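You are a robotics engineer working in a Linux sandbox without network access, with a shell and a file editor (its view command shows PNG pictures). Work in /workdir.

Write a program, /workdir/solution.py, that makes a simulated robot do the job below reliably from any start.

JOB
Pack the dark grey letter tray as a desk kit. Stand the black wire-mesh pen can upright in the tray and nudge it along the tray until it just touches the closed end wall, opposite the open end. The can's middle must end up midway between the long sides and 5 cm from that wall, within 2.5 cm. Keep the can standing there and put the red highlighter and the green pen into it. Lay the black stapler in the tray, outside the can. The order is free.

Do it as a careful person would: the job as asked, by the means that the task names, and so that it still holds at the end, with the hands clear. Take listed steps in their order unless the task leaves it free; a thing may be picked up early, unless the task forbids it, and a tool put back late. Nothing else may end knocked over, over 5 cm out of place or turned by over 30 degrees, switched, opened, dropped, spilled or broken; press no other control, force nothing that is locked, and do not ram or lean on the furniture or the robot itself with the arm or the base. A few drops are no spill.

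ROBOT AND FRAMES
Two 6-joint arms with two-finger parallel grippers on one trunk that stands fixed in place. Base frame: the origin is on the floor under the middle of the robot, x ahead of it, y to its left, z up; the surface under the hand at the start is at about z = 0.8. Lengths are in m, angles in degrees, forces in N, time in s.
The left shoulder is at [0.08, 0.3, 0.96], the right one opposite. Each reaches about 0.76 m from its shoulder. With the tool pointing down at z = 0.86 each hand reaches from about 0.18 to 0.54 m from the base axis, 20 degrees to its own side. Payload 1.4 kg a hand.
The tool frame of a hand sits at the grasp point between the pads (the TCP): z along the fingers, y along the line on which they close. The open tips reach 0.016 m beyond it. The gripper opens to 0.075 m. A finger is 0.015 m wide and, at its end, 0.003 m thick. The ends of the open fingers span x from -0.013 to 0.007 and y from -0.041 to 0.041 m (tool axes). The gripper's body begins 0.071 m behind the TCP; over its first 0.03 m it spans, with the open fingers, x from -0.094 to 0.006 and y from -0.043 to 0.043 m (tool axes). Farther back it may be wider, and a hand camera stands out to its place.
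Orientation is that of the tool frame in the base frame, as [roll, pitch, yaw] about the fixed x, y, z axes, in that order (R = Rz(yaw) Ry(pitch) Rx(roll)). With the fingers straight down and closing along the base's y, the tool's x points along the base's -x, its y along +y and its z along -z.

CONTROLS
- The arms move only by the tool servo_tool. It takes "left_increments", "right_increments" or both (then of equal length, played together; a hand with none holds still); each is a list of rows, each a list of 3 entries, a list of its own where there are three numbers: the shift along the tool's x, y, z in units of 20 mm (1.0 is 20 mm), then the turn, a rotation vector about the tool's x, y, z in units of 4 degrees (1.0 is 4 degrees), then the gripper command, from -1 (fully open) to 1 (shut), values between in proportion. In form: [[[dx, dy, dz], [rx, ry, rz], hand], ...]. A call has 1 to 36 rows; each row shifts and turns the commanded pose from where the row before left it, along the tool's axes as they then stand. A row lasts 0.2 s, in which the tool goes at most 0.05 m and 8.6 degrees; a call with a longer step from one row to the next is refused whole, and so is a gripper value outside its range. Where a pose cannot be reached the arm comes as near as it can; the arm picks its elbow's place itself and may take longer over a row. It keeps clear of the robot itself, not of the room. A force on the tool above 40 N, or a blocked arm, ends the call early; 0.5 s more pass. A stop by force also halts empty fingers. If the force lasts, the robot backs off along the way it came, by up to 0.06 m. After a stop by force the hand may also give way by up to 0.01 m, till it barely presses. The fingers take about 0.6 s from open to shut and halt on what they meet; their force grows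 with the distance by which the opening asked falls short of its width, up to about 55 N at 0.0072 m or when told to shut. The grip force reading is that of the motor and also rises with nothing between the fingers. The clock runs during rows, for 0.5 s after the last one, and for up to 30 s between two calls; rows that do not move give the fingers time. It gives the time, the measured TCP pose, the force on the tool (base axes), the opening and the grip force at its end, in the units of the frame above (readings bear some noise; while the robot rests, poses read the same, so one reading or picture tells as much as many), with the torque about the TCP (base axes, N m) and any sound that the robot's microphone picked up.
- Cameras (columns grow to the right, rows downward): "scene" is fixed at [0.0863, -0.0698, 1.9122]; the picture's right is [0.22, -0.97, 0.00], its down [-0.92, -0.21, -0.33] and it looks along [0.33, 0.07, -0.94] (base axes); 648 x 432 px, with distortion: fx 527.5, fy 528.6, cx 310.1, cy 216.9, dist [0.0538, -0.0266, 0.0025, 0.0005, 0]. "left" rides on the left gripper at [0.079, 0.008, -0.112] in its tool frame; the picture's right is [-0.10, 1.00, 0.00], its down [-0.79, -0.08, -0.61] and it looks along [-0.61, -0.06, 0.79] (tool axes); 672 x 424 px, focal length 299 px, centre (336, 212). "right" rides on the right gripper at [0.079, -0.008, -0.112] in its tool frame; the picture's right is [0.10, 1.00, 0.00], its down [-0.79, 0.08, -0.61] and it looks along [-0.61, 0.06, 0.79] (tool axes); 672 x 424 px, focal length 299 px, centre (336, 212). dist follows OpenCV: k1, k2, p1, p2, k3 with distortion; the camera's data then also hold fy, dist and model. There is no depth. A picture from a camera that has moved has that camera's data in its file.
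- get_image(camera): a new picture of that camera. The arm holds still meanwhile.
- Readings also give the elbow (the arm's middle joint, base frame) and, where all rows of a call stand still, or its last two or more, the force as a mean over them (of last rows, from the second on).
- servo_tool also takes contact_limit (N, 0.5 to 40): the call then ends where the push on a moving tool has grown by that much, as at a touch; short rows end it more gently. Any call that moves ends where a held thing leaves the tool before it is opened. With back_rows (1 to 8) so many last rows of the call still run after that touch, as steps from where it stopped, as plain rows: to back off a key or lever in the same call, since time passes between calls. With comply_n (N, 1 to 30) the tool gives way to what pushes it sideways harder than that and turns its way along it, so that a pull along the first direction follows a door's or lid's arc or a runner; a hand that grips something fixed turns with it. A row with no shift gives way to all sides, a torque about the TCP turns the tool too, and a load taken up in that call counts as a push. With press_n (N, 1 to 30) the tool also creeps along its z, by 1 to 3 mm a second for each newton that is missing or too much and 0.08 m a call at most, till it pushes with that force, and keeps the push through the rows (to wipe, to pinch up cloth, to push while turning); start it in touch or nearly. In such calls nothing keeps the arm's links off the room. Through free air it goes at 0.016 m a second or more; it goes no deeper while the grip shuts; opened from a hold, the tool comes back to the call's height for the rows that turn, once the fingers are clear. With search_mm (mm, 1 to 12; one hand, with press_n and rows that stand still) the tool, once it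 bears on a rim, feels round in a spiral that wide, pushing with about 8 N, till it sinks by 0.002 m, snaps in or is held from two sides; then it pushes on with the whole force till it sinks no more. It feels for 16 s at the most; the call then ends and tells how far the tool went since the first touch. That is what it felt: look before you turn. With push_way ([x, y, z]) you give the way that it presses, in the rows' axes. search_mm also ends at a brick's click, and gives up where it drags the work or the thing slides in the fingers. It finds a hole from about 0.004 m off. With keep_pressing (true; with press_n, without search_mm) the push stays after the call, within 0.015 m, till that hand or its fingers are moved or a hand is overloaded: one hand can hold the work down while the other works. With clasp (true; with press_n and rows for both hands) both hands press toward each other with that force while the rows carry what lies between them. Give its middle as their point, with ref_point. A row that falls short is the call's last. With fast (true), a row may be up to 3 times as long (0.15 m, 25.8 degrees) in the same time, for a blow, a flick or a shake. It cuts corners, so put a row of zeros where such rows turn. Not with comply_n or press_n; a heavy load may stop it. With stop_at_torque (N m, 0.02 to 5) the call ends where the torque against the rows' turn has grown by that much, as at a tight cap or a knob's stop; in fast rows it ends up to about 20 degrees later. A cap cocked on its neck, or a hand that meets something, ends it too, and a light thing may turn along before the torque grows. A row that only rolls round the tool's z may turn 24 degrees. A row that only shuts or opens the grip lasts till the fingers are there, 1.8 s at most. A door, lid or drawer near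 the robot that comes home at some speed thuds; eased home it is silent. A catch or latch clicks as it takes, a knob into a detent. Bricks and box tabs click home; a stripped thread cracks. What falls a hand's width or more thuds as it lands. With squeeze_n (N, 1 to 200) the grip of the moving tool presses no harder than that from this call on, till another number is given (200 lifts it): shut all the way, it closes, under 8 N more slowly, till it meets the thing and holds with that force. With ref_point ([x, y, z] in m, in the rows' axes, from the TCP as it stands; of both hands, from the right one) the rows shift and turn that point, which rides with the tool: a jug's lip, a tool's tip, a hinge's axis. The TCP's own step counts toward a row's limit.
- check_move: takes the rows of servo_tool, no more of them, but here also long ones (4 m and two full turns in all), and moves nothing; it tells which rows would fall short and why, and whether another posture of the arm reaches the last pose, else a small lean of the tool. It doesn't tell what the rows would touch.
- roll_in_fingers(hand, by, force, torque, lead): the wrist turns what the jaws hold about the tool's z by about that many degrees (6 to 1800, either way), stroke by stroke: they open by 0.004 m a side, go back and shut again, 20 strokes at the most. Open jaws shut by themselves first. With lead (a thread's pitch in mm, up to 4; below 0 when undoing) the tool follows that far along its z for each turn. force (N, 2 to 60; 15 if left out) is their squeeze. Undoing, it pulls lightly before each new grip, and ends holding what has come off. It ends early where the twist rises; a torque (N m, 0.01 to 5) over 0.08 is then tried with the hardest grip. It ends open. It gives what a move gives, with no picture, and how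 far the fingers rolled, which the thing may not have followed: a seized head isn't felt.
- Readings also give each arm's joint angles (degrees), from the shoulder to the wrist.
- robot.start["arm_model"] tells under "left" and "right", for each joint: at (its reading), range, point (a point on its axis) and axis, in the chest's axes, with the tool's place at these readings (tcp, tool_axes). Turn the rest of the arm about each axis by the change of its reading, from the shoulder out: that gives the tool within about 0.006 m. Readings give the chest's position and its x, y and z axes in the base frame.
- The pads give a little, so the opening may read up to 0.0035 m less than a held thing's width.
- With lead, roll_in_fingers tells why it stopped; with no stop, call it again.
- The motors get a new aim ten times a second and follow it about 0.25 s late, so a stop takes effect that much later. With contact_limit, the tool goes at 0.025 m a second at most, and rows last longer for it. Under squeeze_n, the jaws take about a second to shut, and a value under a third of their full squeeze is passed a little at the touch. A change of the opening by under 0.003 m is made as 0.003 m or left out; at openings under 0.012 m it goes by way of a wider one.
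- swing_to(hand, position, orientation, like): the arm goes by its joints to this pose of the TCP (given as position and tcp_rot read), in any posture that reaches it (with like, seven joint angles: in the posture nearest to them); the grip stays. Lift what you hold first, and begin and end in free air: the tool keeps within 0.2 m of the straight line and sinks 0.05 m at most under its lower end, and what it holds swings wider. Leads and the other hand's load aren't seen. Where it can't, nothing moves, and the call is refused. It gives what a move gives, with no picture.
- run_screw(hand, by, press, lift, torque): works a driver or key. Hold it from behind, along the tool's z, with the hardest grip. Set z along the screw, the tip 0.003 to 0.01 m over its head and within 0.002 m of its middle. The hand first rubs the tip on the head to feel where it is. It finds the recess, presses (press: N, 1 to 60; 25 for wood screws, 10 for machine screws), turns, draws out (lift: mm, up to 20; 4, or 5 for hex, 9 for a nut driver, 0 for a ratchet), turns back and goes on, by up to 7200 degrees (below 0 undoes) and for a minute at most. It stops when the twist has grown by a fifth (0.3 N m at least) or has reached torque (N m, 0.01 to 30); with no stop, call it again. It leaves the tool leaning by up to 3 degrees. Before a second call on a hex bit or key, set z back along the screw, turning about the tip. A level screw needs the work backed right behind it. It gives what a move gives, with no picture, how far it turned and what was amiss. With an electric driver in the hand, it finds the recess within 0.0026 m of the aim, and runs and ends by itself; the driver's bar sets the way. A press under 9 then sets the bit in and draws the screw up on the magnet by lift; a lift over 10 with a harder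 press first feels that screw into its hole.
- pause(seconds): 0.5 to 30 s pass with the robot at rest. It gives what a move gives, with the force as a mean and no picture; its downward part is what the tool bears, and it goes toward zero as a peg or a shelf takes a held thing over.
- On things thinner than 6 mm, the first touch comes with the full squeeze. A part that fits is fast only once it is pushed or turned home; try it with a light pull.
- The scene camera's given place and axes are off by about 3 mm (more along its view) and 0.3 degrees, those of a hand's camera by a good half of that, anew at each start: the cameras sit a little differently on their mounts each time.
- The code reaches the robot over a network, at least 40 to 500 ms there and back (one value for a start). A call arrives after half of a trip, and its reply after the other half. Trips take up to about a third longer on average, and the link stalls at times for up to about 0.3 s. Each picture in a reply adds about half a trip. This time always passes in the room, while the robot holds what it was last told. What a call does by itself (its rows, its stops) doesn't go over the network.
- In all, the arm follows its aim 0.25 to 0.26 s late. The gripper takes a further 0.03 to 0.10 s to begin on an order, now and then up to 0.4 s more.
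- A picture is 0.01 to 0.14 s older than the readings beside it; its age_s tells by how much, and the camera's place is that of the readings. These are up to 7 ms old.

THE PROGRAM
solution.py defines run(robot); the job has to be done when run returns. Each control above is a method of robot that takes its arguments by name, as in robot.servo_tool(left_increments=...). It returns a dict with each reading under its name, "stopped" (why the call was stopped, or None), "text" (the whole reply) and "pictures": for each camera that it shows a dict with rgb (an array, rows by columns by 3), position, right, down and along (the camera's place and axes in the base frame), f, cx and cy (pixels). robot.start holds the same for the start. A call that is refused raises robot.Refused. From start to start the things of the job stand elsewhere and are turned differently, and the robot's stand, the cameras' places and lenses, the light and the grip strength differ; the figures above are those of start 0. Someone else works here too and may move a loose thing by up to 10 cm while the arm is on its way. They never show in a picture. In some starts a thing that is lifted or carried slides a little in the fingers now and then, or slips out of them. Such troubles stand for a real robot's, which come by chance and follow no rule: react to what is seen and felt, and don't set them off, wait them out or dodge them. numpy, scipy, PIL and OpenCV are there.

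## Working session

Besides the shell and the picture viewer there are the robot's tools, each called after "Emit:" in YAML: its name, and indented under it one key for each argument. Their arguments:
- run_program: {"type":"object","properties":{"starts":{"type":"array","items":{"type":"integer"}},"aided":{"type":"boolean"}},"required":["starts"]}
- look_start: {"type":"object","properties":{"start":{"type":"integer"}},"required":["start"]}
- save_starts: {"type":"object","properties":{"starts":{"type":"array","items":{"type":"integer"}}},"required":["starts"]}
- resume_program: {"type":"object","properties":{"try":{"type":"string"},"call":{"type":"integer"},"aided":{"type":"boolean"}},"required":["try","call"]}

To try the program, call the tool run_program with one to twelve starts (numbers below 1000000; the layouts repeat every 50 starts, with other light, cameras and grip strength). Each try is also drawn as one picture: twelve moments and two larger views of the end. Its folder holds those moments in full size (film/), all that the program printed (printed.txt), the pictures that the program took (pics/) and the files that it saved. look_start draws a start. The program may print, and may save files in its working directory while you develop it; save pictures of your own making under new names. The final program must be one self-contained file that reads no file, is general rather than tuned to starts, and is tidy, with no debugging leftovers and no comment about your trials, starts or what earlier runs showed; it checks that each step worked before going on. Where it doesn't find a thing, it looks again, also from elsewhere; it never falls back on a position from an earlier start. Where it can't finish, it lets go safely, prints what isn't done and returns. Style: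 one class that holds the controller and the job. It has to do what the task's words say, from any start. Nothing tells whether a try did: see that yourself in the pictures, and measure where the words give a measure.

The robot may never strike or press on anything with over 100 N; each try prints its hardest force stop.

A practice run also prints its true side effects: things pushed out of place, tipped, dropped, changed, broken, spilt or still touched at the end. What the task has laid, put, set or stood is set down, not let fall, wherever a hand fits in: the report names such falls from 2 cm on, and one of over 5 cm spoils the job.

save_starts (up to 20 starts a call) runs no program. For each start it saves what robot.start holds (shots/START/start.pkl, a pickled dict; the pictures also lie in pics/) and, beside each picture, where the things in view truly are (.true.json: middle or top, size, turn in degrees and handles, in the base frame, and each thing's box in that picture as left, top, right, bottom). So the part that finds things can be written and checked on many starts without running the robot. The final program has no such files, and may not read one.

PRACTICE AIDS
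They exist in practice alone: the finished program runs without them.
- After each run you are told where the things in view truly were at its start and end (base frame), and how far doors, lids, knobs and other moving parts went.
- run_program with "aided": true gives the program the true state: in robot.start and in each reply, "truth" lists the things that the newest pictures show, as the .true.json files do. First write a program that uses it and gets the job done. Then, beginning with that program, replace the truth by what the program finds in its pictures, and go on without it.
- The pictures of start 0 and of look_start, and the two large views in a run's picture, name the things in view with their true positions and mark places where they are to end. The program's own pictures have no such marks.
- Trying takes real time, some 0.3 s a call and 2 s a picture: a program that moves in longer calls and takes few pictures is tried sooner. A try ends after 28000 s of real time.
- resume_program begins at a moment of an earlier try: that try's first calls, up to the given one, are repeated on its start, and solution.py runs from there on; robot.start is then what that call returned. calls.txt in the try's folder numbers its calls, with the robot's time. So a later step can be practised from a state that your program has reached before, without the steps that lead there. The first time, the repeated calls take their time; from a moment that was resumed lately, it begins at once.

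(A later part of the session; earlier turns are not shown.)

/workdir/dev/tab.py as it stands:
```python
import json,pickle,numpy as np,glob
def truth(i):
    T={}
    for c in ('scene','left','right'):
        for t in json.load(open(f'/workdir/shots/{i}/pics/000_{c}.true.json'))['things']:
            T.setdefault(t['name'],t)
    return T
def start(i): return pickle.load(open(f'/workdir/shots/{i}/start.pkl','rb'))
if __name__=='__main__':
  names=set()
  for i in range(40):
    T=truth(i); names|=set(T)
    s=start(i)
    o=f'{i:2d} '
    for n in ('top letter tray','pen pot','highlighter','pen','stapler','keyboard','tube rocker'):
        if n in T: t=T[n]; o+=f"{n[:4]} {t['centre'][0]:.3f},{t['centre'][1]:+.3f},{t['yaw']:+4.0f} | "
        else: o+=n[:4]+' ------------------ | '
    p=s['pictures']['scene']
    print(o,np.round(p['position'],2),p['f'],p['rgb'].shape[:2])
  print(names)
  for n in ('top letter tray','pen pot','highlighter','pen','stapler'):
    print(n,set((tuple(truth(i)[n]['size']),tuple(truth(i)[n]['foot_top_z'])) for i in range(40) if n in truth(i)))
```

```bash
cd /workdir && cat src/e_tail.py; cat dev/debug.py; cat dev/build.sh dev/lg.sh dev/ed.py
```

```text
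    # ------------------------------------------------------------------ the job

    def place(self, name):
        """Where a thing is in the tray's frame."""
        return spot(inv(self.things['tray']) @ self.things[name])

    def in_tray(self, points):
        return 'tray' in self.things and (np.abs(apply(inv(self.things['tray']), points)[..., :2]) < TRAY_INSIDE).all(-1)

    def check(self, name, place, reach, hands=2):
        """Looks for a thing around a place with the hand cameras, first in the views that this survey has taken."""
        if any(self.locate(view, name, place, reach) for view in self.close_ups):
            return True
        for arm in sorted(self.arms, key=lambda arm: norm(place - arm.root))[:hands]:
            self.travel(arm, self.viewpoint(arm, place + np.vstack([circle(0.09, 0, 12), circle(0.05, 0.11, 6)])))
            self.close_ups.append(self.sight(arm, 'tray'))
            self.park(arm)
            if self.locate(self.close_ups[-1], name, place, reach):
                return True
        return False

    def find(self, scene, name):
        """Finds a thing anew. What is black shows poorly in the tray, so there a hand camera has to see it."""
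        def dim():
            return name in ('can', 'stapler') and name in self.things and self.in_tray(spot(self.things[name]))

        known = self.things.get(name)
        if dim() and self.check(name, spot(known), 0.08):
            return
        if self.locate(scene, name) and (not dim() or self.check(name, spot(self.things[name]), 0.08)):
            return
        if known is not None:
            self.things[name] = known
            if self.check(name, spot(known), 0.15):
                return
        self.things.pop(name, None)
        self.done.discard(name)
        if self.tries['search', name] < 3:
            self.tries['search', name] += 1
            any(self.check(name, np.array([x, y, TABLE]), 0.18, 1) for x in (0.4, 0.62) for y in (0, 0.25, -0.25))

    def calibrate(self):
        """Shows the tray to both hands, to learn where they truly are and which of its ends is closed."""
        views = [self.look()]
        for arm in self.arms:
            toward = bearing(spot(self.things['tray']) - arm.root)
            for side in (-1, 1):
                near = np.array([toward + 12 * side, 20 + 10 * side, 85, 40 - 15 * side, -15 * side, 25 * side])
                views.append(self.show(arm, 'tray', near))
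            self.park(arm)
        frames = [fit.frame for view in views for fit in self.search(view, 'tray')[:2]]
        best = max(frames, key=lambda frame: sum(self.refine(view, 'tray', frame, 0.008, 2).whole for view in views))
        if norm(apply(best, [[0.1, 0, 0]]) - apply(self.things['tray'], [[0.1, 0, 0]])) > 0.02:
            self.things['tray'] = self.refine(views[0], 'tray', best, 0.008, 2).frame
            for arm in self.arms:
                arm.doubt = arm.doubt + np.diag(OFFSET_SPREAD ** 2) / 2

    def survey(self):
        """Finds all things anew, with the arms out of the way, and strikes out the steps that no longer hold."""
        for arm in self.arms:
            self.park(arm)
        scene, self.close_ups = self.look(), []
        for name in LOOKS:
            self.find(scene, name)
            frame = self.things.get(name)
            if frame is None or not (self.in_tray(spot(frame)) and (name in PENS or upright(frame))):
                self.done.discard(name)
        if 'tray' not in self.things:
            raise RuntimeError('the tray was not found')
        self.scores = {name: self.refine(scene, name, frame, 0.004, 2).score for name, frame in self.resting().items()}
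        self.front = self.front or min(spot(frame)[0] for frame in self.things.values())
        self.map_clutter(scene)
        if 'can' not in self.done or self.place('can')[0] < CAN_AT_WALL - 0.003 or abs(self.place('can')[1]) > 0.018:
            self.done.discard('nudge')

    def recover(self):
        """Frees the hands after a trouble."""
        for arm in self.arms:
            if arm.load:
                self.set_aside(arm)
            elif arm.width == 0:
                self.jaws(arm, 0.045)

    def next_step(self):
        """The first step that is still open and can be tried, or None."""
        for step in STEPS:
            ready = (step in self.things or step == 'nudge') and (step in ('can', 'stapler') or 'can' in self.done)
            if ready and step not in self.done and self.tries[step] < 8:
                return step
        return None

    def run(self):
        for _ in range(24):
            try:
                self.recover()
                self.survey()
                step = self.next_step() if self.tries['calibration'] else 'calibration'
                if step is None:
                    break
                self.tries[step] += 1
                if step == 'calibration':
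                    self.calibrate()
                elif step == 'nudge':
                    self.nudge()
                else:
                    self.move(step)
            except (RuntimeError, self.robot.Refused) as trouble:
                print('Trouble:', trouble)
        try:
            self.recover()
            for arm in self.arms:
                self.park(arm)
        except (RuntimeError, self.robot.Refused) as trouble:
            print('Trouble:', trouble)
        left = [step for step in STEPS if step not in self.done]
        print('Not done: ' + ', '.join(left) if left else 'The desk kit is packed.')


def run(robot):
    DeskKit(robot).run()


import pickle, traceback, time as _time
NAMES = {'can': 'pen pot', 'highlighter': 'highlighter', 'pen': 'pen', 'stapler': 'stapler'}
np.set_printoptions(suppress=True, linewidth=200, precision=3)
LOG = open('log.txt', 'w')


def say(*a):
    print(*a, file=LOG, flush=True)


def mm(v):
    return '[%s]' % ' '.join('%.0f' % x for x in np.asarray(v) * 1e3)


class Tap:
    def __init__(s, robot):
        s.r, s.start, s.truth, s.calls, s.last, s.time = robot, robot.start, {}, 0, None, 0
        s.held, s.Refused = None, robot.Refused
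        s.note(robot.start)

    def note(s, reply):
        s.last = reply
        s.time = reply.get('time', s.time)
        for t in reply.get('truth', []):
            old = s.truth.get(t['name'])
            s.truth[t['name']] = t
            if old and t['name'] != s.held and t['name'] not in ('stapler arm', 'top letter tray'):
                a, b = [np.array(v.get('centre', v.get('top'))) for v in (old, t)]
                if norm(a - b) > 0.0018:
                    say('  MOVED #%d' % s.calls, t['name'], mm(a), 'by', mm(b - a), 'yaw', old.get('yaw'), t.get('yaw'), 'tilt', t.get('tilt'))
        return reply

    def __getattr__(s, name):
        def call(**k):
            s.calls += 1
            return s.note(getattr(s.r, name)(**k))
        return call


class Debug(DeskKit):
    def __init__(s, robot):
        s.data, s.moves = [], []
        DeskKit.__init__(s, Tap(robot))

    def true(s):
        T, out = s.robot.truth, {}
        t = T.get('letter tray') or T.get('top letter tray')
        if t:
            c = t.get('centre', t.get('top'))
            out['tray'] = pose(c[0], c[1], 0.8, t['yaw'] + 90)
        for n, k in NAMES.items():
            if k in T:
                out[n] = pose(*T[k]['centre'][:2], T[k]['foot_top_z'][0], T[k]['yaw'])
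        return out

    def tell(s, name):
        t = s.robot.truth.get(NAMES.get(name, 'letter tray'))
        return t and '%s yaw %s tilt %s foot %s' % (mm(t.get('centre', t.get('top'))), t.get('yaw'), t.get('tilt'), t.get('foot_top_z', [0])[0])

    def err(s, name, frame):
        T = s.true()
        if name not in T:
            return ''
        return mm((spot(frame) - spot(T[name]))[:2]) + ('' if name == 'can' else '%+.0f' % bearing((inv(T[name]) @ frame)[:3, 0]))

    def where(s):
        return '<'.join(f.name for f in traceback.extract_stack()[-3:-9:-1] if f.name not in ('follow', 'slide', 'run', '<module>', 'command', 'sight', 'look', 'move'))[:32]

    def look(s, arm=None):
        view = DeskKit.look(s, arm)
        cam = arm.name if arm else 'scene'
        tag = traceback.extract_stack()[-2].name
        if tag != 'viewpoint':
            s.data.append(dict(cam=cam, call=s.robot.calls, pic=s.robot.last['pictures'][cam], truth=dict(s.robot.truth), reading={k: v for k, v in s.reading.items() if k not in ('pictures', 'truth', 'text')},
                               things=dict(s.things), done=set(s.done), tag=tag, where=s.where(), scores=dict(s.scores), held=s.held() if tag == 'sight_load' else None,
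                               arms=[dict(offset=a.offset.copy(), doubt=a.doubt.copy(), sighted=a.sighted, load=a.load and dict(vars(a.load))) for a in s.arms]))
        return view

    def held(s):
        return getattr(s, 'last_load', None)

    def held_err(s, arm, grasp):
        n = arm.load.name
        if NAMES[n] not in s.robot.truth:
            return ''
        t, f = s.robot.truth[NAMES[n]], s.forward(arm, s.measure(arm)) @ inv(grasp)
        c = apply(f, [[0, 0, {'can': 0.049, 'stapler': 0.016, 'pen': 0.005, 'highlighter': 0.0085}[n]]])[0]
        if n in PENS:
            return 'held-err %s slope %.0f/%.0f' % (mm(c - t['centre']), np.degrees(np.arcsin(abs(f[2, 0]))), np.degrees(np.arcsin(np.clip((t['foot_top_z'][1] - t['foot_top_z'][0] - 0.6 * SIZES[n][1]) / SIZES[n][0], 0, 1))))
        return 'held-err %s tilt %.0f/%s' % (mm(c - t['centre']), np.degrees(np.arccos(f[2, 2].clip(-1, 1))), t.get('tilt'))

    def command(s, arm, rows, **k):
        s.robot.held = arm.load and NAMES[arm.load.name]
        try:
            DeskKit.command(s, arm, rows, **k)
        except RuntimeError:
            say('  STOP #%d' % s.robot.calls, s.where(), s.reading['text'][:300].replace('\n', ' | '))
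            raise
        m, w = s.forward(arm, s.measure(arm)), s.forward(arm, arm.angles)
        s.moves.append(dict(arm=arm.name, call=s.robot.calls, aim=s.inverse(arm, arm.aim), got=s.inverse(arm, s.read_tool(arm)), slack=arm.slack.copy(), lag=arm.lag.copy(), want=arm.angles - arm.offset, rows=len(rows),
                            tag=s.where(), load=arm.load and dict(vars(arm.load)), truth=dict(s.robot.truth), joints=s.reading[arm.name + '_joint angles'], force=s.reading[arm.name + '_contact_force']))
        o = '    #%d t%.0f %s %s n%d at %s e%s a%.1f F%s w%.4f' % (s.robot.calls, s.robot.time, arm.name[0], s.where(), len(rows), mm(spot(m)), mm(spot(m) - spot(w)),
                                                  np.degrees(Rotation.from_matrix((inv(w) @ m)[:3, :3]).magnitude()), mm(np.array(s.reading[arm.name + '_contact_force']) / 1e3), s.reading[arm.name + '_opening'])
        extra = s.reading['text'].split('time:')[0].strip()
        say(o, s.held_err(arm, arm.load.grasp) if arm.load else '', extra[:200] if extra not in ('', 'done') else '')

    def sight(s, arm, target):
        before = s.forward(arm, s.measure(arm))
        view = DeskKit.sight(s, arm, target)
        say('  sight #%d' % s.robot.calls, arm.name[0], s.where(), view.angles.round().astype(int), 'off', arm.offset.round(1), 'jump', mm(spot(s.forward(arm, s.measure(arm))) - spot(before)),
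            ' '.join('%s%s %.2f/%.1f%s' % ('*' * (n == target), n[:3], f.score, f.seen, s.err(n, s.things[n])) for n, f in view.fits.items()))
        return view

    def sight_load(s, arm):
        s.last_load = dict(vars(arm.load))
        try:
            r = DeskKit.sight_load(s, arm)
        finally:
            d = inv(arm.load.grasp) @ s.last_load['grasp']
            say('  load #%d' % s.robot.calls, arm.load.name, '%.2f/%.1f' % (s.judged.score, s.judged.seen), 'change', mm(spot(d)), Rotation.from_matrix(d[:3, :3]).as_euler('xyz', degrees=True).round(), 'before', s.held_err(arm, s.last_load['grasp']), 'after', s.held_err(arm, arm.load.grasp))
        return r

    def judge(s, *a):
        s.judged = DeskKit.judge(s, *a)
        return s.judged

    def find_resting(s, *a):
        s.fit = DeskKit.find_resting(s, *a)
        return s.fit

    def locate(s, view, name, *a):
        ok = DeskKit.locate(s, view, name, *a)
        f = s.things.get(name)
        s.located.append('%s%s %s' % (name[:3], '^' * view.close, ('%.2f/%.1f%s%s' % (s.fit.score, s.fit.seen, s.err(name, f if upright(f) else f @ pose(z=0.049)), '' if upright(f) else ' FALLEN %.0f' % bearing(f[:3, 2])) if s.fit else 'in can') if ok else '-'))
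        return ok

    def plan(s, name):
        p = DeskKit.plan(s, name)
        say('PLAN', name, p.arm.name, round(p.cost, 1), 'stand', None if p.stands is None else mm(spot(p.stands[0])))
        return p

    def plan_push(s, start):
        s.push = DeskKit.plan_push(s, start)
        return s.push

    def nudge(s):
        say('NUDGE from', mm(s.place('can')))
        DeskKit.nudge(s)
        p = s.push
        say('  push', p.arm.name, round(p.cost, 1), 'w %.3f' % p.width, s.inverse(p.arm, p.tool).round(), mm(spot(p.tool)))

    def release(s, arm, way):
        n = arm.load.name
        say('  release', n, s.tell(n))
        DeskKit.release(s, arm, way)
        say('  released', n, s.tell(n))

    def recover(s):
        DeskKit.recover(s)

    def survey(s):
        s.located = []
        try:
            DeskKit.survey(s)
        finally:
            T = s.true()
            say('SURVEY #%d' % s.robot.calls, ' | '.join(s.located), sorted(s.done), 'can in tray', mm(s.place('can')) if 'can' in s.things and 'tray' in s.things else '', 'true', mm(spot(inv(T['tray']) @ T['can'])) if 'can' in T and 'tray' in T else '')


_print = print


def print(*a, **k):
    _print(*a, **k)
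    if not k:
        say('PRINT', *a)


def run(robot):
    job = Debug(robot)
    try:
        job.run()
    except Exception:
        say(traceback.format_exc())
        print(traceback.format_exc()[-600:])
    finally:
        pickle.dump((job.data, {k: v for k, v in robot.start.items()}, job.moves), open('data.pkl', 'wb'))
#!/bin/sh
cd /workdir; cat src/a_head.py src/b_motion.py src/c_vision.py src/d_job.py src/e_tail.py > solution.py
[ "$1" = debug ] && cat dev/debug.py >> solution.py
python3 -c "import ast;ast.parse(open('solution.py').read())"; wc -l solution.py
#!/bin/sh
# brief log: lg.sh run_start [from] [to]
grep -v '^    #' /workdir/runs/$1/log.txt | grep -v '^  sight\|released' | sed "s/\['.*'\]//; s/PRINT Trouble: //; s/time:.*//; s/was stopped: stopped in/STOP/; s/the held thing left the tool.*/slip/; s/before held-err.*after//; s/held-err//" | uniq | sed -n "${2:-1},${3:-999}p" | cut -c1-190
def rep(f,a,b):
    s=open(f).read();assert s.count(a)==1,(a,s.count(a));open(f,'w').write(s.replace(a,b))
def cut(f,a,b,new):
    s=open(f).read();i=s.index(a);j=s.index(b,i) if b else len(s);open(f,'w').write(s[:i]+new+s[j:])
H='src/a_head.py';M='src/b_motion.py';V='src/c_vision.py';J='src/d_job.py';T='src/e_tail.py'
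```

```bash
cd /workdir && ls runs | tail -20; for s in 25 32; do echo "=== $s"; dev/lg.sh 011_start$s 1 60; done
```

```text
008_start8
009_start1
009_start21
009_start3
009_start8
010_start0
010_start17
010_start2
010_start20
010_start21
010_start4
010_start6
010_start9
011_start18
011_start2
011_start25
011_start32
011_start4
011_start6
011_start9
=== 25
SURVEY #5 tra 0.62/1.0[4 4]-1 | can 0.41/1.0[2 7] | sta 0.71/1.0[2 7]-0 | hig 0.61/1.0[3 7]+0 | pen 0.71/1.0[5 8]+1 [] can in tray [-274 46 0] true [-276 50 0]
SURVEY #22 tra 0.63/1.0[4 4]-1 | can 0.41/1.0[2 7] | sta 0.78/1.0[2 8]+1 | hig 0.61/1.0[3 7]+0 | pen 0.71/1.0[5 8]+1 [] can in tray [-274 47 1] true [-276 50 0]
PLAN can left 0.4 stand None
  MOVED #34 pen pot [643 21 849] by [1 -2 2] yaw 82.0 84.0 tilt 3
  load #36 can 0.62/0.6 change [-1 -1 6] [-1. -1. -3.]   [8 4 2] tilt 5/5
  load #42 can 0.69/0.6 change [3 -1 -2] [-3.  0. -4.]   [4 2 4] tilt 1/1
  release can [664 360 854] yaw 99.0 tilt 1 foot 0.804
SURVEY #55 tra 0.64/1.0[4 5]+0 | can^ 0.62/1.0[4 4] | sta 0.75/1.0[2 7]-0 | hig 0.61/1.0[3 7]+0 | pen 0.72/1.0[5 8]+1  can in tray [58 -7 6] true [58 -5 4]
NUDGE from [58 -7 6]
  MOVED #69 pen pot [664 359 853] by [-6 43 0] yaw 100.0 102.0 tilt 0
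  MOVED #70 pen pot [658 402 853] by [-5 23 0] yaw 102.0 102.0 tilt 0
  push left 0.5 w 0.059 [-3. 47. 75. 16.  5. 82.] [667 321 883]
SURVEY #78 tra 0.63/1.0[3 5]-1 | can^ 0.65/0.9[4 4] | sta 0.76/1.0[3 8]+0 | hig 0.61/1.0[3 7]+0 | pen 0.72/1.0[5 8]+1  can in tray [124 -0 7] true [124 -2 4]
PLAN stapler left 4.3 stand None
  load #92 stapler 0.59/0.5 change [-0 0 -0] [0. 0. 0.]   [-0 7 0] tilt 1/1
  load #98 stapler 0.74/0.5 change [-0 0 -0] [0. 0. 0.]   [5 3 -2] tilt 9/9
  release stapler [641 308 825] yaw 7.0 tilt 4 foot 0.804
  MOVED #104 stapler [641 308 825] by [1 -1 -5] yaw 7.0 7.0 tilt 0
SURVEY #111 tra 0.64/1.0[3 5]-1 | can^ 0.69/0.9[3 6] | sta^ 0.66/0.8[1 3]-1 | hig 0.61/1.0[3 7]+0 | pen 0.72/1.0[5 8]+1  can in tray [124 -0 6] true [124 -2 4]
PLAN highlighter left 3.4 stand [451 53 800]
  MOVED #123 highlighter [486 44 808] by [-12 -3 0] yaw -78.0 -77.0 tilt 81
  load #125 highlighter 0.71/0.6 change [0 0 0] [0. 0. 0.]   [7 8 8] slope 0/5
  load #131 highlighter 0.69/0.6 change [0 0 0] [0. 0. 0.]   [3 3 9] slope 0/5
  release highlighter [445 52 808] yaw 52.0 tilt 81 foot 0.798
SURVEY #145 tra 0.64/1.0[3 5]-1 | can^ 0.63/1.0[4 4] | sta^ 0.60/0.8[4 1]-1 | hig 0.64/1.0[2 9]-0 | pen 0.72/1.0[5 8]+1  can in tray [123 -2 6] true [124 -2 4]
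PLAN highlighter left 1.7 stand None
  MOVED #158 highlighter [445 52 808] by [-6 6 0] yaw 52.0 52.0 tilt 90
  STOP #159 withdraw<pick 
the left arm STOP row 6 (left hand): slip
SURVEY #168 tra 0.64/1.0[3 5]-1 | can^ 0.59/1.0[3 4] | sta^ 0.76/0.6[7 1]-2 | hig 0.63/1.0[3 9]-1 | pen 0.72/1.0[5 8]+1  can in tray [123 0 7] true [124 -2 4]
PLAN highlighter left 1.7 stand None
  MOVED #181 highlighter [441 52 808] by [-4 4 0] yaw 53.0 53.0 tilt 88
  load #183 highlighter 0.81/0.7 change [-0 0 -0] [0. 0. 0.]   [6 8 6] slope 0/4
  load #190 highlighter 0.81/0.5 change [-3 -1 1] [ 1. -7. -1.]   [7 4 7] slope 85/68
  load #196 highlighter 0.80/0.4 change [-21 -0 -16] [  0. -10.   1.]   [11 2 37] slope 77/68
  load #202 highlighter 0.00/0.0 change [0 0 0] [0. 0. 0.]   [14 6 38] slope 88/68
the highlighter is not seen in the fingers
  release highlighter [464 90 820] yaw 52.0 tilt 88 foot 0.803
  MOVED #210 highlighter [464 90 820] by [-1 0 -12] yaw 52.0 52.0 tilt 90
SURVEY #219 tra 0.64/1.0[3 5]-1 | can^ 0.65/1.0[3 4] | sta^ 0.64/0.5[15 2]+179 | hig 0.65/1.0[2 8]+0 | pen 0.72/1.0[5 8]+1  can in tray [124 0 7] true [124 -2 4]
PLAN highlighter left 1.7 stand None
  MOVED #232 highlighter [463 90 808] by [-4 4 0] yaw 52.0 53.0 tilt 89
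  load #234 highlighter 0.80/0.7 change [-0 0 -0] [0. 0. 0.]   [8 7 6] slope 1/3
  load #241 highlighter 0.64/0.7 change [-18 -1 -16] [  1. -24.  -0.]   [7 5 33] slope 68/68
  load #247 highlighter 0.00/0.0 change [-0 0 0] [0. 0. 0.]   [15 10 33] slope 85/69
the highlighter is not seen in the fingers
found no way to set the highlighter down
PRINT Not done: highlighter, pen
=== 32
SURVEY #5 tra 0.76/1.0[2 3]+1 | can 0.39/1.0[2 3] | sta 0.83/1.0[0 3]+0 | hig 0.63/1.0[3 2]-0 | pen 0.76/1.0[3 4]+1 [] can in tray [158 255 -0] true [155 256 0]
SURVEY #21 tra 0.77/1.0[2 3]+1 | can 0.39/1.0[2 3] | sta 0.83/1.0[0 3]+0 | hig 0.62/1.0[3 2]-0 | pen 0.76/1.0[3 4]+1 [] can in tray [157 255 0] true [155 256 0]
PLAN can left 2.4 stand None
  MOVED #33 pen pot [642 -110 849] by [3 -12 3] yaw 152.0 143.0 tilt 5
  load #35 can 0.62/0.5 change [-2 -2 3] [ 8. -4.  3.]   [6 2 5] tilt 6/5
  load #41 can 0.62/0.5 change [2 -1 -4] [ 3. -1.  1.]   [0 0 3] tilt 1/1
  release can [677 157 855] yaw 175.0 tilt 2 foot 0.803
  MOVED #47 pen pot [677 157 855] by [1 1 -2] yaw 175.0 173.0 tilt 0
SURVEY #54 tra 0.77/1.0[2 3]+1 | can^ 0.69/0.9[-1 1] | sta 0.82/1.0[1 2]+1 | hig 0.62/1.0[3 2]-0 | pen 0.76/1.0[3 4]+1  can in tray [69 2 5] true [68 -0 4]
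NUDGE from [69 2 5]
  MOVED #67 pen pot [678 158 853] by [-3 0 0] yaw 173.0 173.0 tilt 0
  MOVED #68 pen pot [675 158 853] by [-28 -5 0] yaw 173.0 172.0 tilt 0
  MOVED #69 pen pot [647 153 853] by [-16 -4 0] yaw 172.0 172.0 tilt 0
  MOVED #71 pen pot [631 149 853] by [-2 0 0] yaw 172.0 172.0 tilt 0
  push left 1.5 w 0.055 [ -5.  58.  59.   9. -13. -44.] [709 177 888]
SURVEY #77 tra 0.77/1.0[1 3]+1 | can^ 0.72/0.8[-2 1] | sta 0.83/1.0[0 3]+0 | hig 0.62/1.0[3 2]-0 | pen 0.76/1.0[3 4]+1  can in tray [120 -0 6] true [118 -1 4]
PLAN stapler left 3.6 stand None
  load #91 stapler 0.64/0.8 change [0 0 0] [0. 0. 0.]   [3 4 2] tilt 2/2
  load #97 stapler 0.76/0.6 change [0 0 0] [0. 0. 0.]   [4 4 3] tilt 3/2
  release stapler [773 206 820] yaw -2.0 tilt 1 foot 0.804
SURVEY #111 tra 0.78/1.0[2 3]+1 | can^ 0.70/0.7[-1 3] | sta^ 0.71/0.7[4 5]-179 | hig 0.62/1.0[3 2]-0 | pen 0.77/1.0[3 4]+1  can in tray [120 -1 6] true [118 -1 4]
PLAN highlighter right 1.7 stand None
  MOVED #123 highlighter [386 -55 808] by [4 5 1] yaw -39.0 -41.0 tilt 0
  load #125 highlighter 0.83/0.7 change [0 0 0] [0. 0. 0.]   [1 -2 -3] slope 0/4
  load #131 highlighter 0.00/0.0 change [0 0 0] [0. 0. 0.]   [3 -5 0] slope 87/68
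the highlighter is not seen in the fingers
  release highlighter [389 -50 809] yaw -40.0 tilt 1 foot 0.8
SURVEY #146 tra 0.79/1.0[2 3]+1 | can^ 0.68/0.7[-0 1] | sta^ 0.66/0.7[-35 -50]-73 | hig 0.63/1.0[3 2]+0 | pen 0.76/1.0[3 4]+1  can in tray [121 -1 6] true [118 -1 4]
PLAN highlighter right 1.7 stand None
  MOVED #158 highlighter [389 -50 809] by [3 4 0] yaw -40.0 -41.0 tilt 0
  load #160 highlighter 0.83/0.7 change [0 0 0] [0. 0. 0.]   [1 -2 -3] slope 0/4
  load #166 highlighter 0.00/0.0 change [0 0 0] [0. 0. 0.]   [-1 -1 3] slope 88/68
the highlighter is not seen in the fingers
  release highlighter [416 -128 809] yaw 104.0 tilt 1 foot 0.8
SURVEY #182 tra 0.79/1.0[3 3]+1 | can^ 0.72/0.6[-0 2] | sta^ 0.57/0.6[-19 -51]-47 | hig 0.60/1.0[3 4]+0 | pen 0.76/1.0[3 4]+1  can in tray [121 -1 6] true [118 -1 4]
PLAN highlighter right 1.7 stand None
  MOVED #190 highlighter [416 -128 809] by [88 23 -1] yaw 104.0 81.0 tilt 161
  MOVED #191 highlighter [504 -105 808] by [2 1 0] yaw 81.0 80.0 tilt 163
the right hand does not see the highlighter where it was
SURVEY #199 tra 0.79/1.0[2 3]+1 | can^ 0.73/0.7[1 2] | sta^ 0.80/0.5[-33 -49]-69 | hig 0.64/1.0[3 4]+0 | pen 0.76/1.0[3 4]+1  can in tray [120 -1 6] true [118 -1 4]
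PLAN highlighter left 2.0 stand None
  MOVED #211 highlighter [506 -104 808] by [3 -1 0] yaw 80.0 80.0 tilt 162
  load #213 highlighter 0.84/0.7 change [0 0 -0] [0. 0. 0.]   [1 2 2] slope 0/6
  load #220 highlighter 0.00/0.0 change [0 0 -0] [0. 0. 0.]   [1 3 -3] slope 88/68
the highlighter is not seen in the fingers
  release highlighter [408 71 808] yaw 81.0 tilt 165 foot 0.797
SURVEY #235 tra 0.79/1.0[2 3]+1 | can^ 0.72/0.8[2 1] | sta^ 0.63/0.9[4 -3]+174 | hig 0.68/1.0[2 4]+0 | pen 0.77/1.0[3 4]+1  can in tray [119 -0 6] true [118 -1 4]
NUDGE from [119 -0 6]
  MOVED #249 pen pot [630 149 853] by [-5 -3 0] yaw 172.0 173.0 tilt 0
  push left 0.9 w 0.060 [ -9.  54.  54.  34.   1. -50.] [659 171 890]
SURVEY #258 tra 0.78/1.0[3 3]+1 | can^ 0.62/0.9[1 3] | sta^ 0.66/0.7[5 1]-5 | hig 0.68/1.0[2 4]+0 | pen 0.75/1.0[3 4]+1  can in tray [126 2 7] true [124 2 4]
PLAN highlighter left 1.5 stand None
  MOVED #270 highlighter [409 70 808] by [-2 0 0] yaw 81.0 81.0 tilt 162
  load #272 highlighter 0.84/0.8 change [-0 0 -0] [0. 0. 0.]   [2 3 3] slope 0/6
  STOP #274 travel<show<approach<put 
the left arm STOP row 11 (left hand): slip
  MOVED #275 highlighter [479 104 808] by [7 -1 0] yaw 79.0 79.0 tilt 131
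SURVEY #282 tra 0.78/1.0[2 3]+1 | can^ 0.69/0.7[-1 2] | sta^ 0.68/0.8[5 2]-179 | hig 0.70/1.0[2 4]+1 | pen 0.71/1.0[2 4]-2  can in tray [127 2 7] true [124 2 4]
PLAN highlighter left 4.8 stand None
  MOVED #295 highlighter [486 103 808] by [4 0 6] yaw 79.0 79.0 tilt 170
```

```bash
cd /workdir && cat dev/mock.py dev/load.py dev/s1.py
```

```text
import sys,time,pickle;sys.path.insert(0,'/workdir/dev')
from load import *
from tab import truth,start
class Mock(DeskKit):
    pivot=0
    def command(s,arm,rows,**k): s.rows+=len(rows)
    def measure(s,arm): return arm.angles.copy() if hasattr(arm,'angles') else DeskKit.measure(s,arm)
    def jaws(s,arm,w,**k): arm.width=w;return 0.006 if s.cur=='can' else SIZES[s.cur][1]
    def sight(s,arm,target): return Record(fits={})
    def refine(s,*a): return Record(seen=0,score=0)
    def look(s,arm=None):
        v=DeskKit.look(s,arm)
        if arm: v.mount=s.mounts[arm.name];v.hidden=s.masks[arm.name].copy()
        return v
    def sight_load(s,arm):
        if s.fresh and s.pivot and arm.load.name!='stapler': arm.load.grasp=arm.load.grasp@pose(pitch=s.pivot)
        s.fresh=False;return 0
    def choose_place(s,arm,stands):
        t,w=DeskKit.choose_place(s,arm,stands);f=t@inv(arm.load.grasp)
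        s.o+=f' L{np.degrees(np.arccos(min(f[2,2],1))):.0f}' if arm.load.name not in PENS else ''
        s.o+=f' g{s.clearance(arm,s.inverse(arm,t)[None],HANDLING[arm.load.name].release,touch=("table","floor","pens"))[0]*1e3:.0f} r{s.leeway(arm,t):.0f}' if stands is None else ''
        return t,w
    def plan_push(s,start): s.push=DeskKit.plan_push(s,start);return s.push
def kit(i,things=None):
    st=start(i%40);s=Mock(Record(start=st,get_image=lambda camera:st));s.rows=0;s.things=things or true_things(truth(i));s.o=f'{i:2d} '
    vs={a.name:DeskKit.look(s,a) for a in s.arms};s.mounts={k:v.mount for k,v in vs.items()};s.masks={k:v.hidden for k,v in vs.items()}
    s.front=min(spot(s.things[n])[0] for n in SIZES);s.map_clutter(s.look())
    for a in s.arms: s.park(a)
    return s
def move(s,n):
    s.cur=n;s.o+='|'+n[:3]
    for k in range(4):
        p=s.plan(n);s.o+=f' {p.arm.name[0]}{p.cost:.1f}';s.fresh=True;s.pick(n,p);g=p.arm.load.grasp
        s.o+=f'({np.degrees(np.arccos(-g[2,2])):.0f}'+(f',{(g@[0,0,FINGERTIP,1])[0]*g[1,1]*1e3:.0f})' if n=='stapler' else ')');s.put(p.arm,p.stands)
        s.park(p.arm)
        if p.stands is None: s.done.add(n);break
    else: s.o+=' LOOP'
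def job(i,things=None,steps=STEPS):
    s=kit(i,things);t0=time.time()
    for n in steps:
        try:
            if n=='nudge':
                s.cur='can';s.nudge();p=s.push;s.o+=f'|nudge {p.arm.name[0]}{p.cost:.1f}'
                for a in s.arms: s.park(a)
            else: move(s,n)
        except RuntimeError as e:
            s.o+=' FAIL '+str(e)
            for a in s.arms: a.load=None;a.angles=a.rest.copy()
    print(s.o,f't{time.time()-t0:.0f}',flush=True)
    return s
if __name__=='__main__':
    import os;Mock.pivot=float(os.environ.get('PIVOT',0))
    for i in map(int,sys.argv[1:]): job(i)
import sys,pickle,glob,time;sys.path.insert(0,'/workdir/dev')
exec(''.join(open('/workdir/src/'+f).read() for f in('a_head.py','b_motion.py','c_vision.py','d_job.py','e_tail.py')))
from mont import mont
np.set_printoptions(suppress=True,linewidth=200,precision=3)
NAMES={'can':'pen pot','highlighter':'highlighter','pen':'pen','stapler':'stapler'}
def true_things(T):
    out={}
    t=T.get('letter tray') or T.get('top letter tray')
    if t: c=t.get('centre',t.get('top'));out['tray']=pose(c[0],c[1],0.8,t['yaw']+90)
    for n,k in NAMES.items():
        if k in T: c=T[k]['centre'];out[n]=pose(c[0],c[1],T[k]['foot_top_z'][0],T[k]['yaw'])
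    return out
def load(run):
    data,start=pickle.load(open(glob.glob(f'/workdir/runs/{run}/data.pkl')[0],'rb'))[:2]
    return data,start
def restore(start,d,kit=None,calib=True):
    """A DeskKit in the state of record d and the view."""
    r=Record(start=start,get_image=lambda camera:{'pictures':{camera:d['pic']}})
    s=kit or DeskKit(r);s.robot=r
    s.reading=d['reading'];s.things=dict(d['things']);s.done=set(d.get('done',d.get('packed')));s.scores=d.get('scores',{})
    for a,v in zip(s.arms,d['arms']):
        if calib: a.offset=v['offset'].copy();a.doubt=v.get('doubt',a.doubt);a.sighted=v.get('sighted')
        a.load=v['load'] and Record(**v['load']);a.angles=s.measure(a)
    arm={'left':s.arms[0],'right':s.arms[1]}.get(d['cam'])
    return s,arm,s.look(arm)
def image(d,gain=1.0,gamma=1.0):
    p=d['pic'];rgb=p['rgb']
    if 'dist' in p:
        K,I=[np.array([[p['f'],0,p['cx']],[0,fy,p['cy']],[0,0,1]]) for fy in (p.get('fy',p['f']),p['f'])]
        rgb=cv2.remap(rgb,*cv2.initUndistortRectifyMap(K,np.array(p['dist'],float),None,I,rgb.shape[1::-1],cv2.CV_32FC1),cv2.INTER_CUBIC)
    return np.ascontiguousarray((255*((rgb[...,::-1]/255.*gain).clip(0,1))**gamma).astype(np.uint8))
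def draw(s,im,view,name,frame,col,k=1):
    px=s.trace(view,s.outlines[name],frame[None])[0][0]
    for p in px:
        if np.abs(p).max()<3000: cv2.circle(im,tuple(np.round((p+0.5)*k-0.5).astype(int)),1,col,-1)
from load import *
ims=[];lab=[]
for run,tags in [(a.split(':')[0],a.split(':')[1].split(',')) for a in sys.argv[1:]]:
    data,start=load(run)
    for d in data:
        if d['tag'] in tags or str(d['call']) in tags:
            s,arm,v=restore(start,d);im=image(d,1,0.6)
            if d['tag']=='sight':
                s.look=lambda a:v;s.sight(arm,'tray')
            im[v.hidden>0]=(im[v.hidden>0]*0.8+[40,0,0]).astype(np.uint8)
            k=1
            if d['cam']=='scene':
                c=s.project(v,spot(s.things['tray'])[None])[0].astype(int);x0,y0=max(c[0]-112,0),max(c[1]-71,0);k=3
                im=cv2.resize(im[y0:y0+141,x0:x0+224],None,fx=3,fy=3,interpolation=cv2.INTER_CUBIC);v.centre=v.centre-[x0,y0]
            T=dict(s.resting())
            if d.get('held'): T.pop(d['held']['name'],None);T[d['held']['name']]=s.forward(arm,s.measure(arm))@inv(d['held']['grasp'])
            for n,f in T.items(): draw(s,im,v,n,f,(0,0,255),k)
            ims.append(im);lab.append(f"{run} #{d['call']} {d['tag']}")
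mont(ims[:6],'v/m.png',2,1.0,lab);print(len(ims))
```

```bash
cd /workdir && dev/lg.sh 011_start6 1 40; grep -n "sight" runs/011_start6/log.txt | sed -n 1,40p | cut -c1-220
```

```text
SURVEY #5 tra 0.73/1.0[0 -1]+0 | can 0.43/1.0[-1 1] | sta 0.86/1.0[-1 0]-0 | hig 0.64/1.0[-3 -0]+0 | pen 0.77/1.0[-1 2]+0 [] can in tray [-217 232 -0] true [-219 232 0]
SURVEY #21 tra 0.73/1.0[0 -1]+0 | can 0.43/1.0[-1 1] | sta 0.86/1.0[-1 0]-0 | hig 0.64/1.0[-3 -0]+0 | pen 0.78/1.0[-1 2]+0 [] can in tray [-216 232 1] true [-219 232 0]
PLAN can right 4.3 stand None
  MOVED #34 pen pot [789 -258 849] by [9 2 3] yaw 173.0 178.0 tilt 4
  load #36 can 0.68/0.4 change [0 1 6] [-10.  -1.  -2.]   [4 0 5] tilt 3/4
  load #42 can 0.70/0.4 change [1 -1 1] [-4.  0. -2.]   [11 0 5] tilt 4/6
  release can [683 74 855] yaw -150.0 tilt 3 foot 0.803
  MOVED #48 pen pot [683 74 855] by [2 1 -2] yaw -150.0 -145.0 tilt 0
SURVEY #56 tra 0.73/1.0[0 -1]+0 | can^ 0.71/0.9[2 -1] | sta 0.86/1.0[-1 0]-0 | hig 0.64/1.0[-3 -0]+0 | pen 0.78/1.0[-1 2]+0  can in tray [66 34 5] true [68 34 4]
NUDGE from [66 34 5]
  MOVED #69 pen pot [685 75 853] by [-4 6 0] yaw -145.0 -144.0 tilt 0
  MOVED #70 pen pot [681 81 853] by [-19 35 0] yaw -144.0 -139.0 tilt 0
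  MOVED #71 pen pot [662 116 853] by [-6 18 1] yaw -139.0 -139.0 tilt 2
  MOVED #72 pen pot [656 134 854] by [2 0 -1] yaw -139.0 -139.0 tilt 0
  push left 1.7 w 0.035 [-26.  63.  51.   5.   5.  45.] [702 34 894]
SURVEY #79 tra 0.72/1.0[0 -1]+0 | can^ 0.69/0.8[1 -0] | sta 0.86/1.0[-1 0]+0 | hig 0.64/1.0[-3 -0]+0 | pen 0.78/1.0[-1 2]+0  can in tray [126 3 5] true [126 4 4]
PLAN stapler right 7.2 stand None
  load #93 stapler 0.62/0.6 change [0 0 0] [0. 0. 0.]   [0 2 0] tilt 3/3
found no way to set the stapler down
  release stapler [444 69 816] yaw 0.0 tilt 1 foot 0.8
SURVEY #108 tra 0.72/1.0[0 -1]+0 | can^ 0.75/0.7[0 0] | sta 0.86/1.0[-1 1]-1 | hig 0.64/1.0[-3 -0]+0 | pen 0.77/1.0[-1 2]+1  can in tray [127 3 5] true [126 4 4]
PLAN stapler left 8.4 stand None
  load #122 stapler 0.47/0.5 change [0 0 0] [0. 0. 0.]   [-0 -1 1] tilt 3/3
the left hand does not see the tray where it was
  release stapler [607 -72 816] yaw -36.0 tilt 1 foot 0.8
SURVEY #140 tra - | tra^ 0.68/0.8[2 1]+0 | can^ 0.77/0.8[0 0] | sta 0.81/1.0[-2 1]+179 | hig 0.64/1.0[-3 -0]+0 | pen 0.77/1.0[-1 2]+1  can in tray [127 6 6] true [126 4 4]
PLAN stapler right 8.6 stand None
the right hand does not see the stapler where it was
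SURVEY #155 tra - | tra^ 0.81/0.8[2 0]-0 | can^ 0.69/0.8[-0 1] | sta - | sta^ 0.71/0.9[4 -3]-1 | hig 0.64/1.0[-3 -0]+0 | pen 0.77/1.0[-1 2]+1  can in tray [129 5 6] true [126 4 4]
PLAN stapler right 9.1 stand None
  load #169 stapler 0.60/1.0 change [0 0 -0] [0. 0. 0.]   [2 -3 -11] tilt 0/2
found no way to set the stapler down
  release stapler [500 168 817] yaw 21.0 tilt 2 foot 0.8
SURVEY #185 tra - | tra^ 0.83/0.9[2 0]+0 | can^ 0.70/0.8[-0 1] | sta 0.89/1.0[-2 1]-0 | hig 0.64/1.0[-3 -0]+0 | pen 0.78/1.0[-1 2]+1  can in tray [129 5 7] true [126 4 4]
PLAN stapler right 8.6 stand None
  load #199 stapler 0.87/0.6 change [0 0 -0] [0. 0. 0.]   [1 3 -0] tilt 4/4
found no way to set the stapler down
  release stapler [522 159 816] yaw 23.0 tilt 1 foot 0.8
SURVEY #220 tra 0.36/1.0[-54 40]+0 | can^ - | can^ 0.32/0.4[-150 -32] FALLEN -93 | sta 0.86/0.8[-2 1]-1 | hig 0.64/1.0[-3 -0]+0 | pen 0.78/1.0[-1 2]+1 [] can in tray [186 80 44] true [126 4 
PLAN can right 3.4 stand [569 -46 800]
7:  sight #9 l show<calibrate<_run_code [-29  13  79  47  15 -31] off [-0.6 -0.1  0.2 -0.5  0.7  4.9] jump [-1 1 1] *tra 0.61/0.9[0 0]+0 can 0.63/1.0[-1 -1]
9:  sight #12 l show<calibrate<_run_code [-9 30 76 27 -6  7] off [-0.7 -0.4  0.4 -0.5  0.7  4.6] jump [-1 -1 1] *tra 0.63/0.9[0 1]-0 can 0.45/1.0[-0 -2]
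12:  sight #16 r show<calibrate<_run_code [ 18  24  65  45  10 -16] off [-0.6 -0.8 -0.2  0.9 -0.4  6. ] jump [-4 -3 6] *tra 0.77/0.9[1 1]+0
14:  sight #19 r show<calibrate<_run_code [ 32  27  67  36 -25 -15] off [-0.2 -1.3  0.3  0.7 -0.7  6. ] jump [-2 2 2] *tra 0.68/0.9[2 2]+0
20:  sight #26 r show<approach<pick [  9  63  35  19 -10 -49] off [-0.2 -0.6  0.7  0.3 -0.5  7.2] jump [0 2 -11] tra 0.30/0.5[0 -1]+0 *can 0.57/0.8[-2 0]
23:  sight #30 r descend<pick [ 5 69 35  3  8 -9] off [ 0.1 -0.6  0.4  0.7 -0.4  7.6] jump [-1 4 0] tra 0.28/0.3[0 -1]+0 *can 0.60/0.7[-2 -0]
32:  sight #39 r show<approach<put [ 27  61  39  10  15 -23] off [-0.2 -0.4  0.4  0.4 -0.7  6.8] jump [3 -4 -1] *tra 0.67/0.2[-0 -0]+0
36:  sight #44 r descend<put [ 31  64  43   1  13 -12] off [-0.1 -0.4  0.5  0.3 -0.6  6.2] jump [-0 1 0] *tra 0.75/0.3[-0 -0]+0
47:  sight #55 l check<find<survey<survey [-19  30  66  49   1  -5] off [-0.2 -0.2  0.4 -0.7  0.3  4.9] jump [2 3 -1] *tra 0.67/0.8[0 1]-0 can 0.57/0.9[9 -2] hig 0.71/0.2[-2 0]+0 pen 0.65/0.4[0 2]+1
53:  sight #60 l show<approach<nudge<nudge [-24  54  44  27  10  59] off [-0.3  0.2  0.3 -1.   0.1  4.8] jump [0 -3 -3] tra 0.92/0.4[-0 2]-0 *can 0.50/1.0[1 -1] hig 0.67/0.3[-3 -0]+0
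56:  sight #64 l descend<nudge<nudge [-27  65  38  16   6  40] off [-0.3  0.5 -0.4 -0.4 -0.1  4.8] jump [0 0 -0] tra 0.70/0.2[0 2]-0 *can 0.82/0.4[-2 1]
60:  sight #68 l nudge<nudge<_run_code [-27  66  44   9   7  40] off [-0.2  0.4 -0.4 -0.  -0.1  5.1] jump [-0 1 0] *can 0.71/0.5[-2 0]
73:  sight #78 l check<find<survey<survey [-20  32  61  77 -16  24] off [-0.   0.2  0.  -0.6  0.1  5.2] jump [1 1 -0] *tra 0.64/0.5[0 -1]+0 can 0.65/0.8[2 -0] sta 0.69/1.0[1 0]-1 pen 0.60/0.4[-0 2]+0
79:  sight #83 r show<approach<pick [ 53  26  89  38 -41  15] off [ 0.7 -0.2  1.8 -1.6 -2.7  7.3] jump [-1 2 -4] tra 0.45/0.7[1 -1]+0 can 0.03/0.3[1 -0] *sta 0.63/0.9[-1 1]+0 pen 0.71/0.9[-1 1]-0
82:  sight #87 r descend<pick [ 55  34  92  13 -41  32] off [ 0.6 -0.4  2.  -2.  -2.7  6.6] jump [1 -0 2] tra 0.29/0.8[1 -1]+0 can 0.58/0.4[1 -0] *sta 0.28/0.7[-0 1]-0 pen 0.68/1.0[-1 2]-1
102:  sight #107 l check<find<survey<survey [-19  30  69  74 -14  35] off [ 0.1 -0.   0.5 -1.1 -0.2  5.2] jump [0 -0 -1] *tra 0.67/0.4[0 -1]+0 can 0.75/0.7[1 0] sta 0.81/0.8[1 1]-1 pen 0.54/1.0[-0 1]-0
108:  sight #112 l show<approach<pick [-42   3 122   3  15 -67] off [ 0.1  0.3  0.8 -1.9 -0.2  5.8] jump [1 -0 -2] tra 0.49/0.7[1 -1]+0 *sta 0.65/0.8[-2 2]-0 pen 0.66/0.9[-1 1]+0
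111:  sight #116 l descend<pick [-40  15 123  -6  33 -30] off [-0.3  0.4  0.4 -1.9 -0.1  5.7] jump [0 -4 2] tra 0.30/0.8[1 -1]+0 can 0.54/0.3[1 0] *sta 0.26/0.7[-1 3]+1 pen 0.64/1.0[-1 1]+0
119:  sight #125 l show<approach<put [-33  47  81 -22   7 -37] off [-0.3  0.4  0.4 -1.9 -0.1  5.7] jump [0 0 0] *tra 0.25/0.5[1 -1]+0
133:  sight #139 l check<find<survey<survey [-22  29  59  54   6 -18] off [ 0.  -0.1  1.  -1.7 -0.3  5.3] jump [-2 3 -0] *tra 0.65/0.9[2 0]+0 can 0.76/0.8[1 0] sta 0.66/0.7[1 0]-1
139:  sight #144 r show<approach<pick [ 30  54  40  61 -18  70] off [ 0.7 -1.3  2.5 -1.5 -2.7  7.5] jump [-2 -1 5] tra 0.65/0.6[2 2]+0 can 0.84/0.3[0 0] *sta 0.42/1.0[-0 1]+179 hig 0.70/0.7[-4 -0]+0 pen 0.80/0.6[1 3]-0
142:  sight #148 r descend<pick [ 33  65  34  57 -47  52] off [ 0.7 -1.3  2.5 -1.5 -2.7  7.5] jump [0 0 0] tra 0.29/0.5[2 2]+0 *sta 0.20/0.8[-0 1]+179 hig 0.74/0.3[-4 -0]+0
147:  sight #154 l check<find<survey<survey [-20  28  63  50   2   0] off [ 0.2 -0.3  1.3 -1.8 -0.4  5.1] jump [-1 1 0] *tra 0.79/0.8[2 1]-0 can 0.67/0.8[-0 1] sta 0.47/0.8[-1 1]+179 hig 0.73/0.2[-2 0]+0 pen 0.73/0.1[1 3
153:  sight #159 r show<approach<pick [ 32  62  26  78 -38  48] off [ 0.4 -1.   2.9 -1.6 -2.8  8.6] jump [1 -2 -4] tra 0.60/0.5[2 -1]-0 *sta 0.49/0.8[4 -1]-1 hig 0.73/0.3[-2 -0]+0
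156:  sight #163 r descend<pick [ 33  66  31  58 -46  50] off [ 0.3 -1.2  2.8 -1.7 -2.8  8. ] jump [1 -1 2] tra 0.30/0.5[2 -1]-0 *sta 0.34/0.7[3 -2]-2 hig 0.78/0.2[-2 0]+0
176:  sight #184 l check<find<survey<survey [-20  28  63  49   4  -9] off [ 0.  -0.2  1.2 -1.8 -0.7  5.1] jump [-0 -2 -0] *tra 0.79/0.9[2 0]-0 can 0.71/0.8[-0 1]
182:  sight #189 r show<approach<pick [ 46  49  48  43 -19 -10] off [ 1.  -0.9  2.6 -1.6 -3.1  7.1] jump [-3 4 -1] tra 0.55/0.8[3 1]+0 can 0.78/0.7[-0 -1] *sta 0.66/0.8[-2 1]+0
185:  sight #193 r descend<pick [ 51  54  55  21 -21  13] off [ 0.9 -0.7  2.6 -1.8 -3.1  6.1] jump [1 -1 -1] tra 0.31/0.6[2 1]+0 can 0.62/0.2[-0 0] *sta 0.30/0.6[-2 1]-1
205:  sight #214 l check<find<survey<survey [-12  21  62  73   6  -8] off [ 0.  -0.6  1.2 -1.4 -0.2  5. ] jump [-2 2 2] *tra 0.45/0.8[-53 41]+0 can 0.07/0.8[-56 39] sta 0.87/0.4[1 1]-2 pen 0.68/1.0[0 1]-0
208:  sight #218 r check<find<survey<survey [46 32 60 48 23  2] off [ 0.8 -0.7  2.2 -2.  -3.2  6.9] jump [2 1 3] *tra 0.38/0.5[-53 41]+0 can 0.09/0.9[-56 39] sta 0.77/0.4[1 1]-1
214:  sight #224 r show<approach<pick [ 17  51 102 -72  58 100] off [ 0.4 -0.9  3.2 -2.8 -2.1  5.9] jump [-5 -3 -3] tra 0.15/0.4[-53 41]+0 *can 0.12/0.9[-147 17] sta 0.49/0.7[-2 2]-1
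218:  sight #229 l check<find<survey<survey [-23  31  56  67  11  28] off [-0.2 -0.6  1.3 -1.2  0.   4.6] jump [-1 -0 -1] *tra 0.39/0.7[-52 40]+0 can 0.54/1.0[-2 2] sta 0.80/0.8[-0 2]-1 hig 0.73/0.8[-4 0]+0 pen 0.69/1.0[
224:  sight #234 l show<approach<pick [-10  42  53  52  17  -8] off [-0.3 -0.4  1.2 -1.5  0.2  4.5] jump [2 -1 -1] tra 0.16/0.4[-52 40]+0 *can 0.50/1.0[-3 2]
227:  sight #238 l descend<pick [-12  54  40  44   0  -5] off [-0.4 -0.5  1.1 -0.9  0.5  4.9] jump [-2 0 1] tra 0.52/0.6[-51 40]+0 *can 0.73/0.8[-4 2]
238:  sight #247 l show<approach<put [-17  42  65  22  13 -19] off [-0.5 -0.6  1.3 -0.7  0.9  5.1] jump [-1 1 -1] *tra 0.54/0.4[-47 38]+0
242:  sight #252 l descend<put [-13  52  46  40  10 -19] off [-0.7 -1.   1.6  0.   1.   6.5] jump [-4 -0 0] *tra 0.56/0.3[-46 37]+0
253:  sight #262 l check<find<survey<survey [-28  27  74  54  -7   3] off [-0.1 -0.2  1.2 -0.9  0.1  3.8] jump [4 -3 -2] *tra 0.12/0.5[-48 38]-0 can 0.53/1.0[-10 5] sta 0.72/0.2[-3 3]-1 hig 0.72/1.0[-3 0]+1 pen 0.69/1.0[
259:  sight #267 l show<approach<nudge<nudge [-23  51  41  39  32  35] off [-0.1 -0.9  1.2  0.6  0.3  4.4] jump [-4 3 3] tra 0.41/0.4[-48 37]-0 *can 0.46/1.0[-7 4]
262:  sight #271 l descend<nudge<nudge [-22  66  30  28  16  19] off [-0.1 -0.8  1.7 -0.3  0.2  3.6] jump [1 -2 -2] tra 0.41/0.4[-48 37]-0 *can 0.80/0.5[-6 4]
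266:  sight #275 l nudge<nudge<_run_code [-22  68  34  24  16  19] off [-0.4 -0.9  2.  -0.4  0.5  4.1] jump [-1 -2 -1] tra 0.49/0.2[-49 37]-0 *can 0.72/0.6[-4 5]
```

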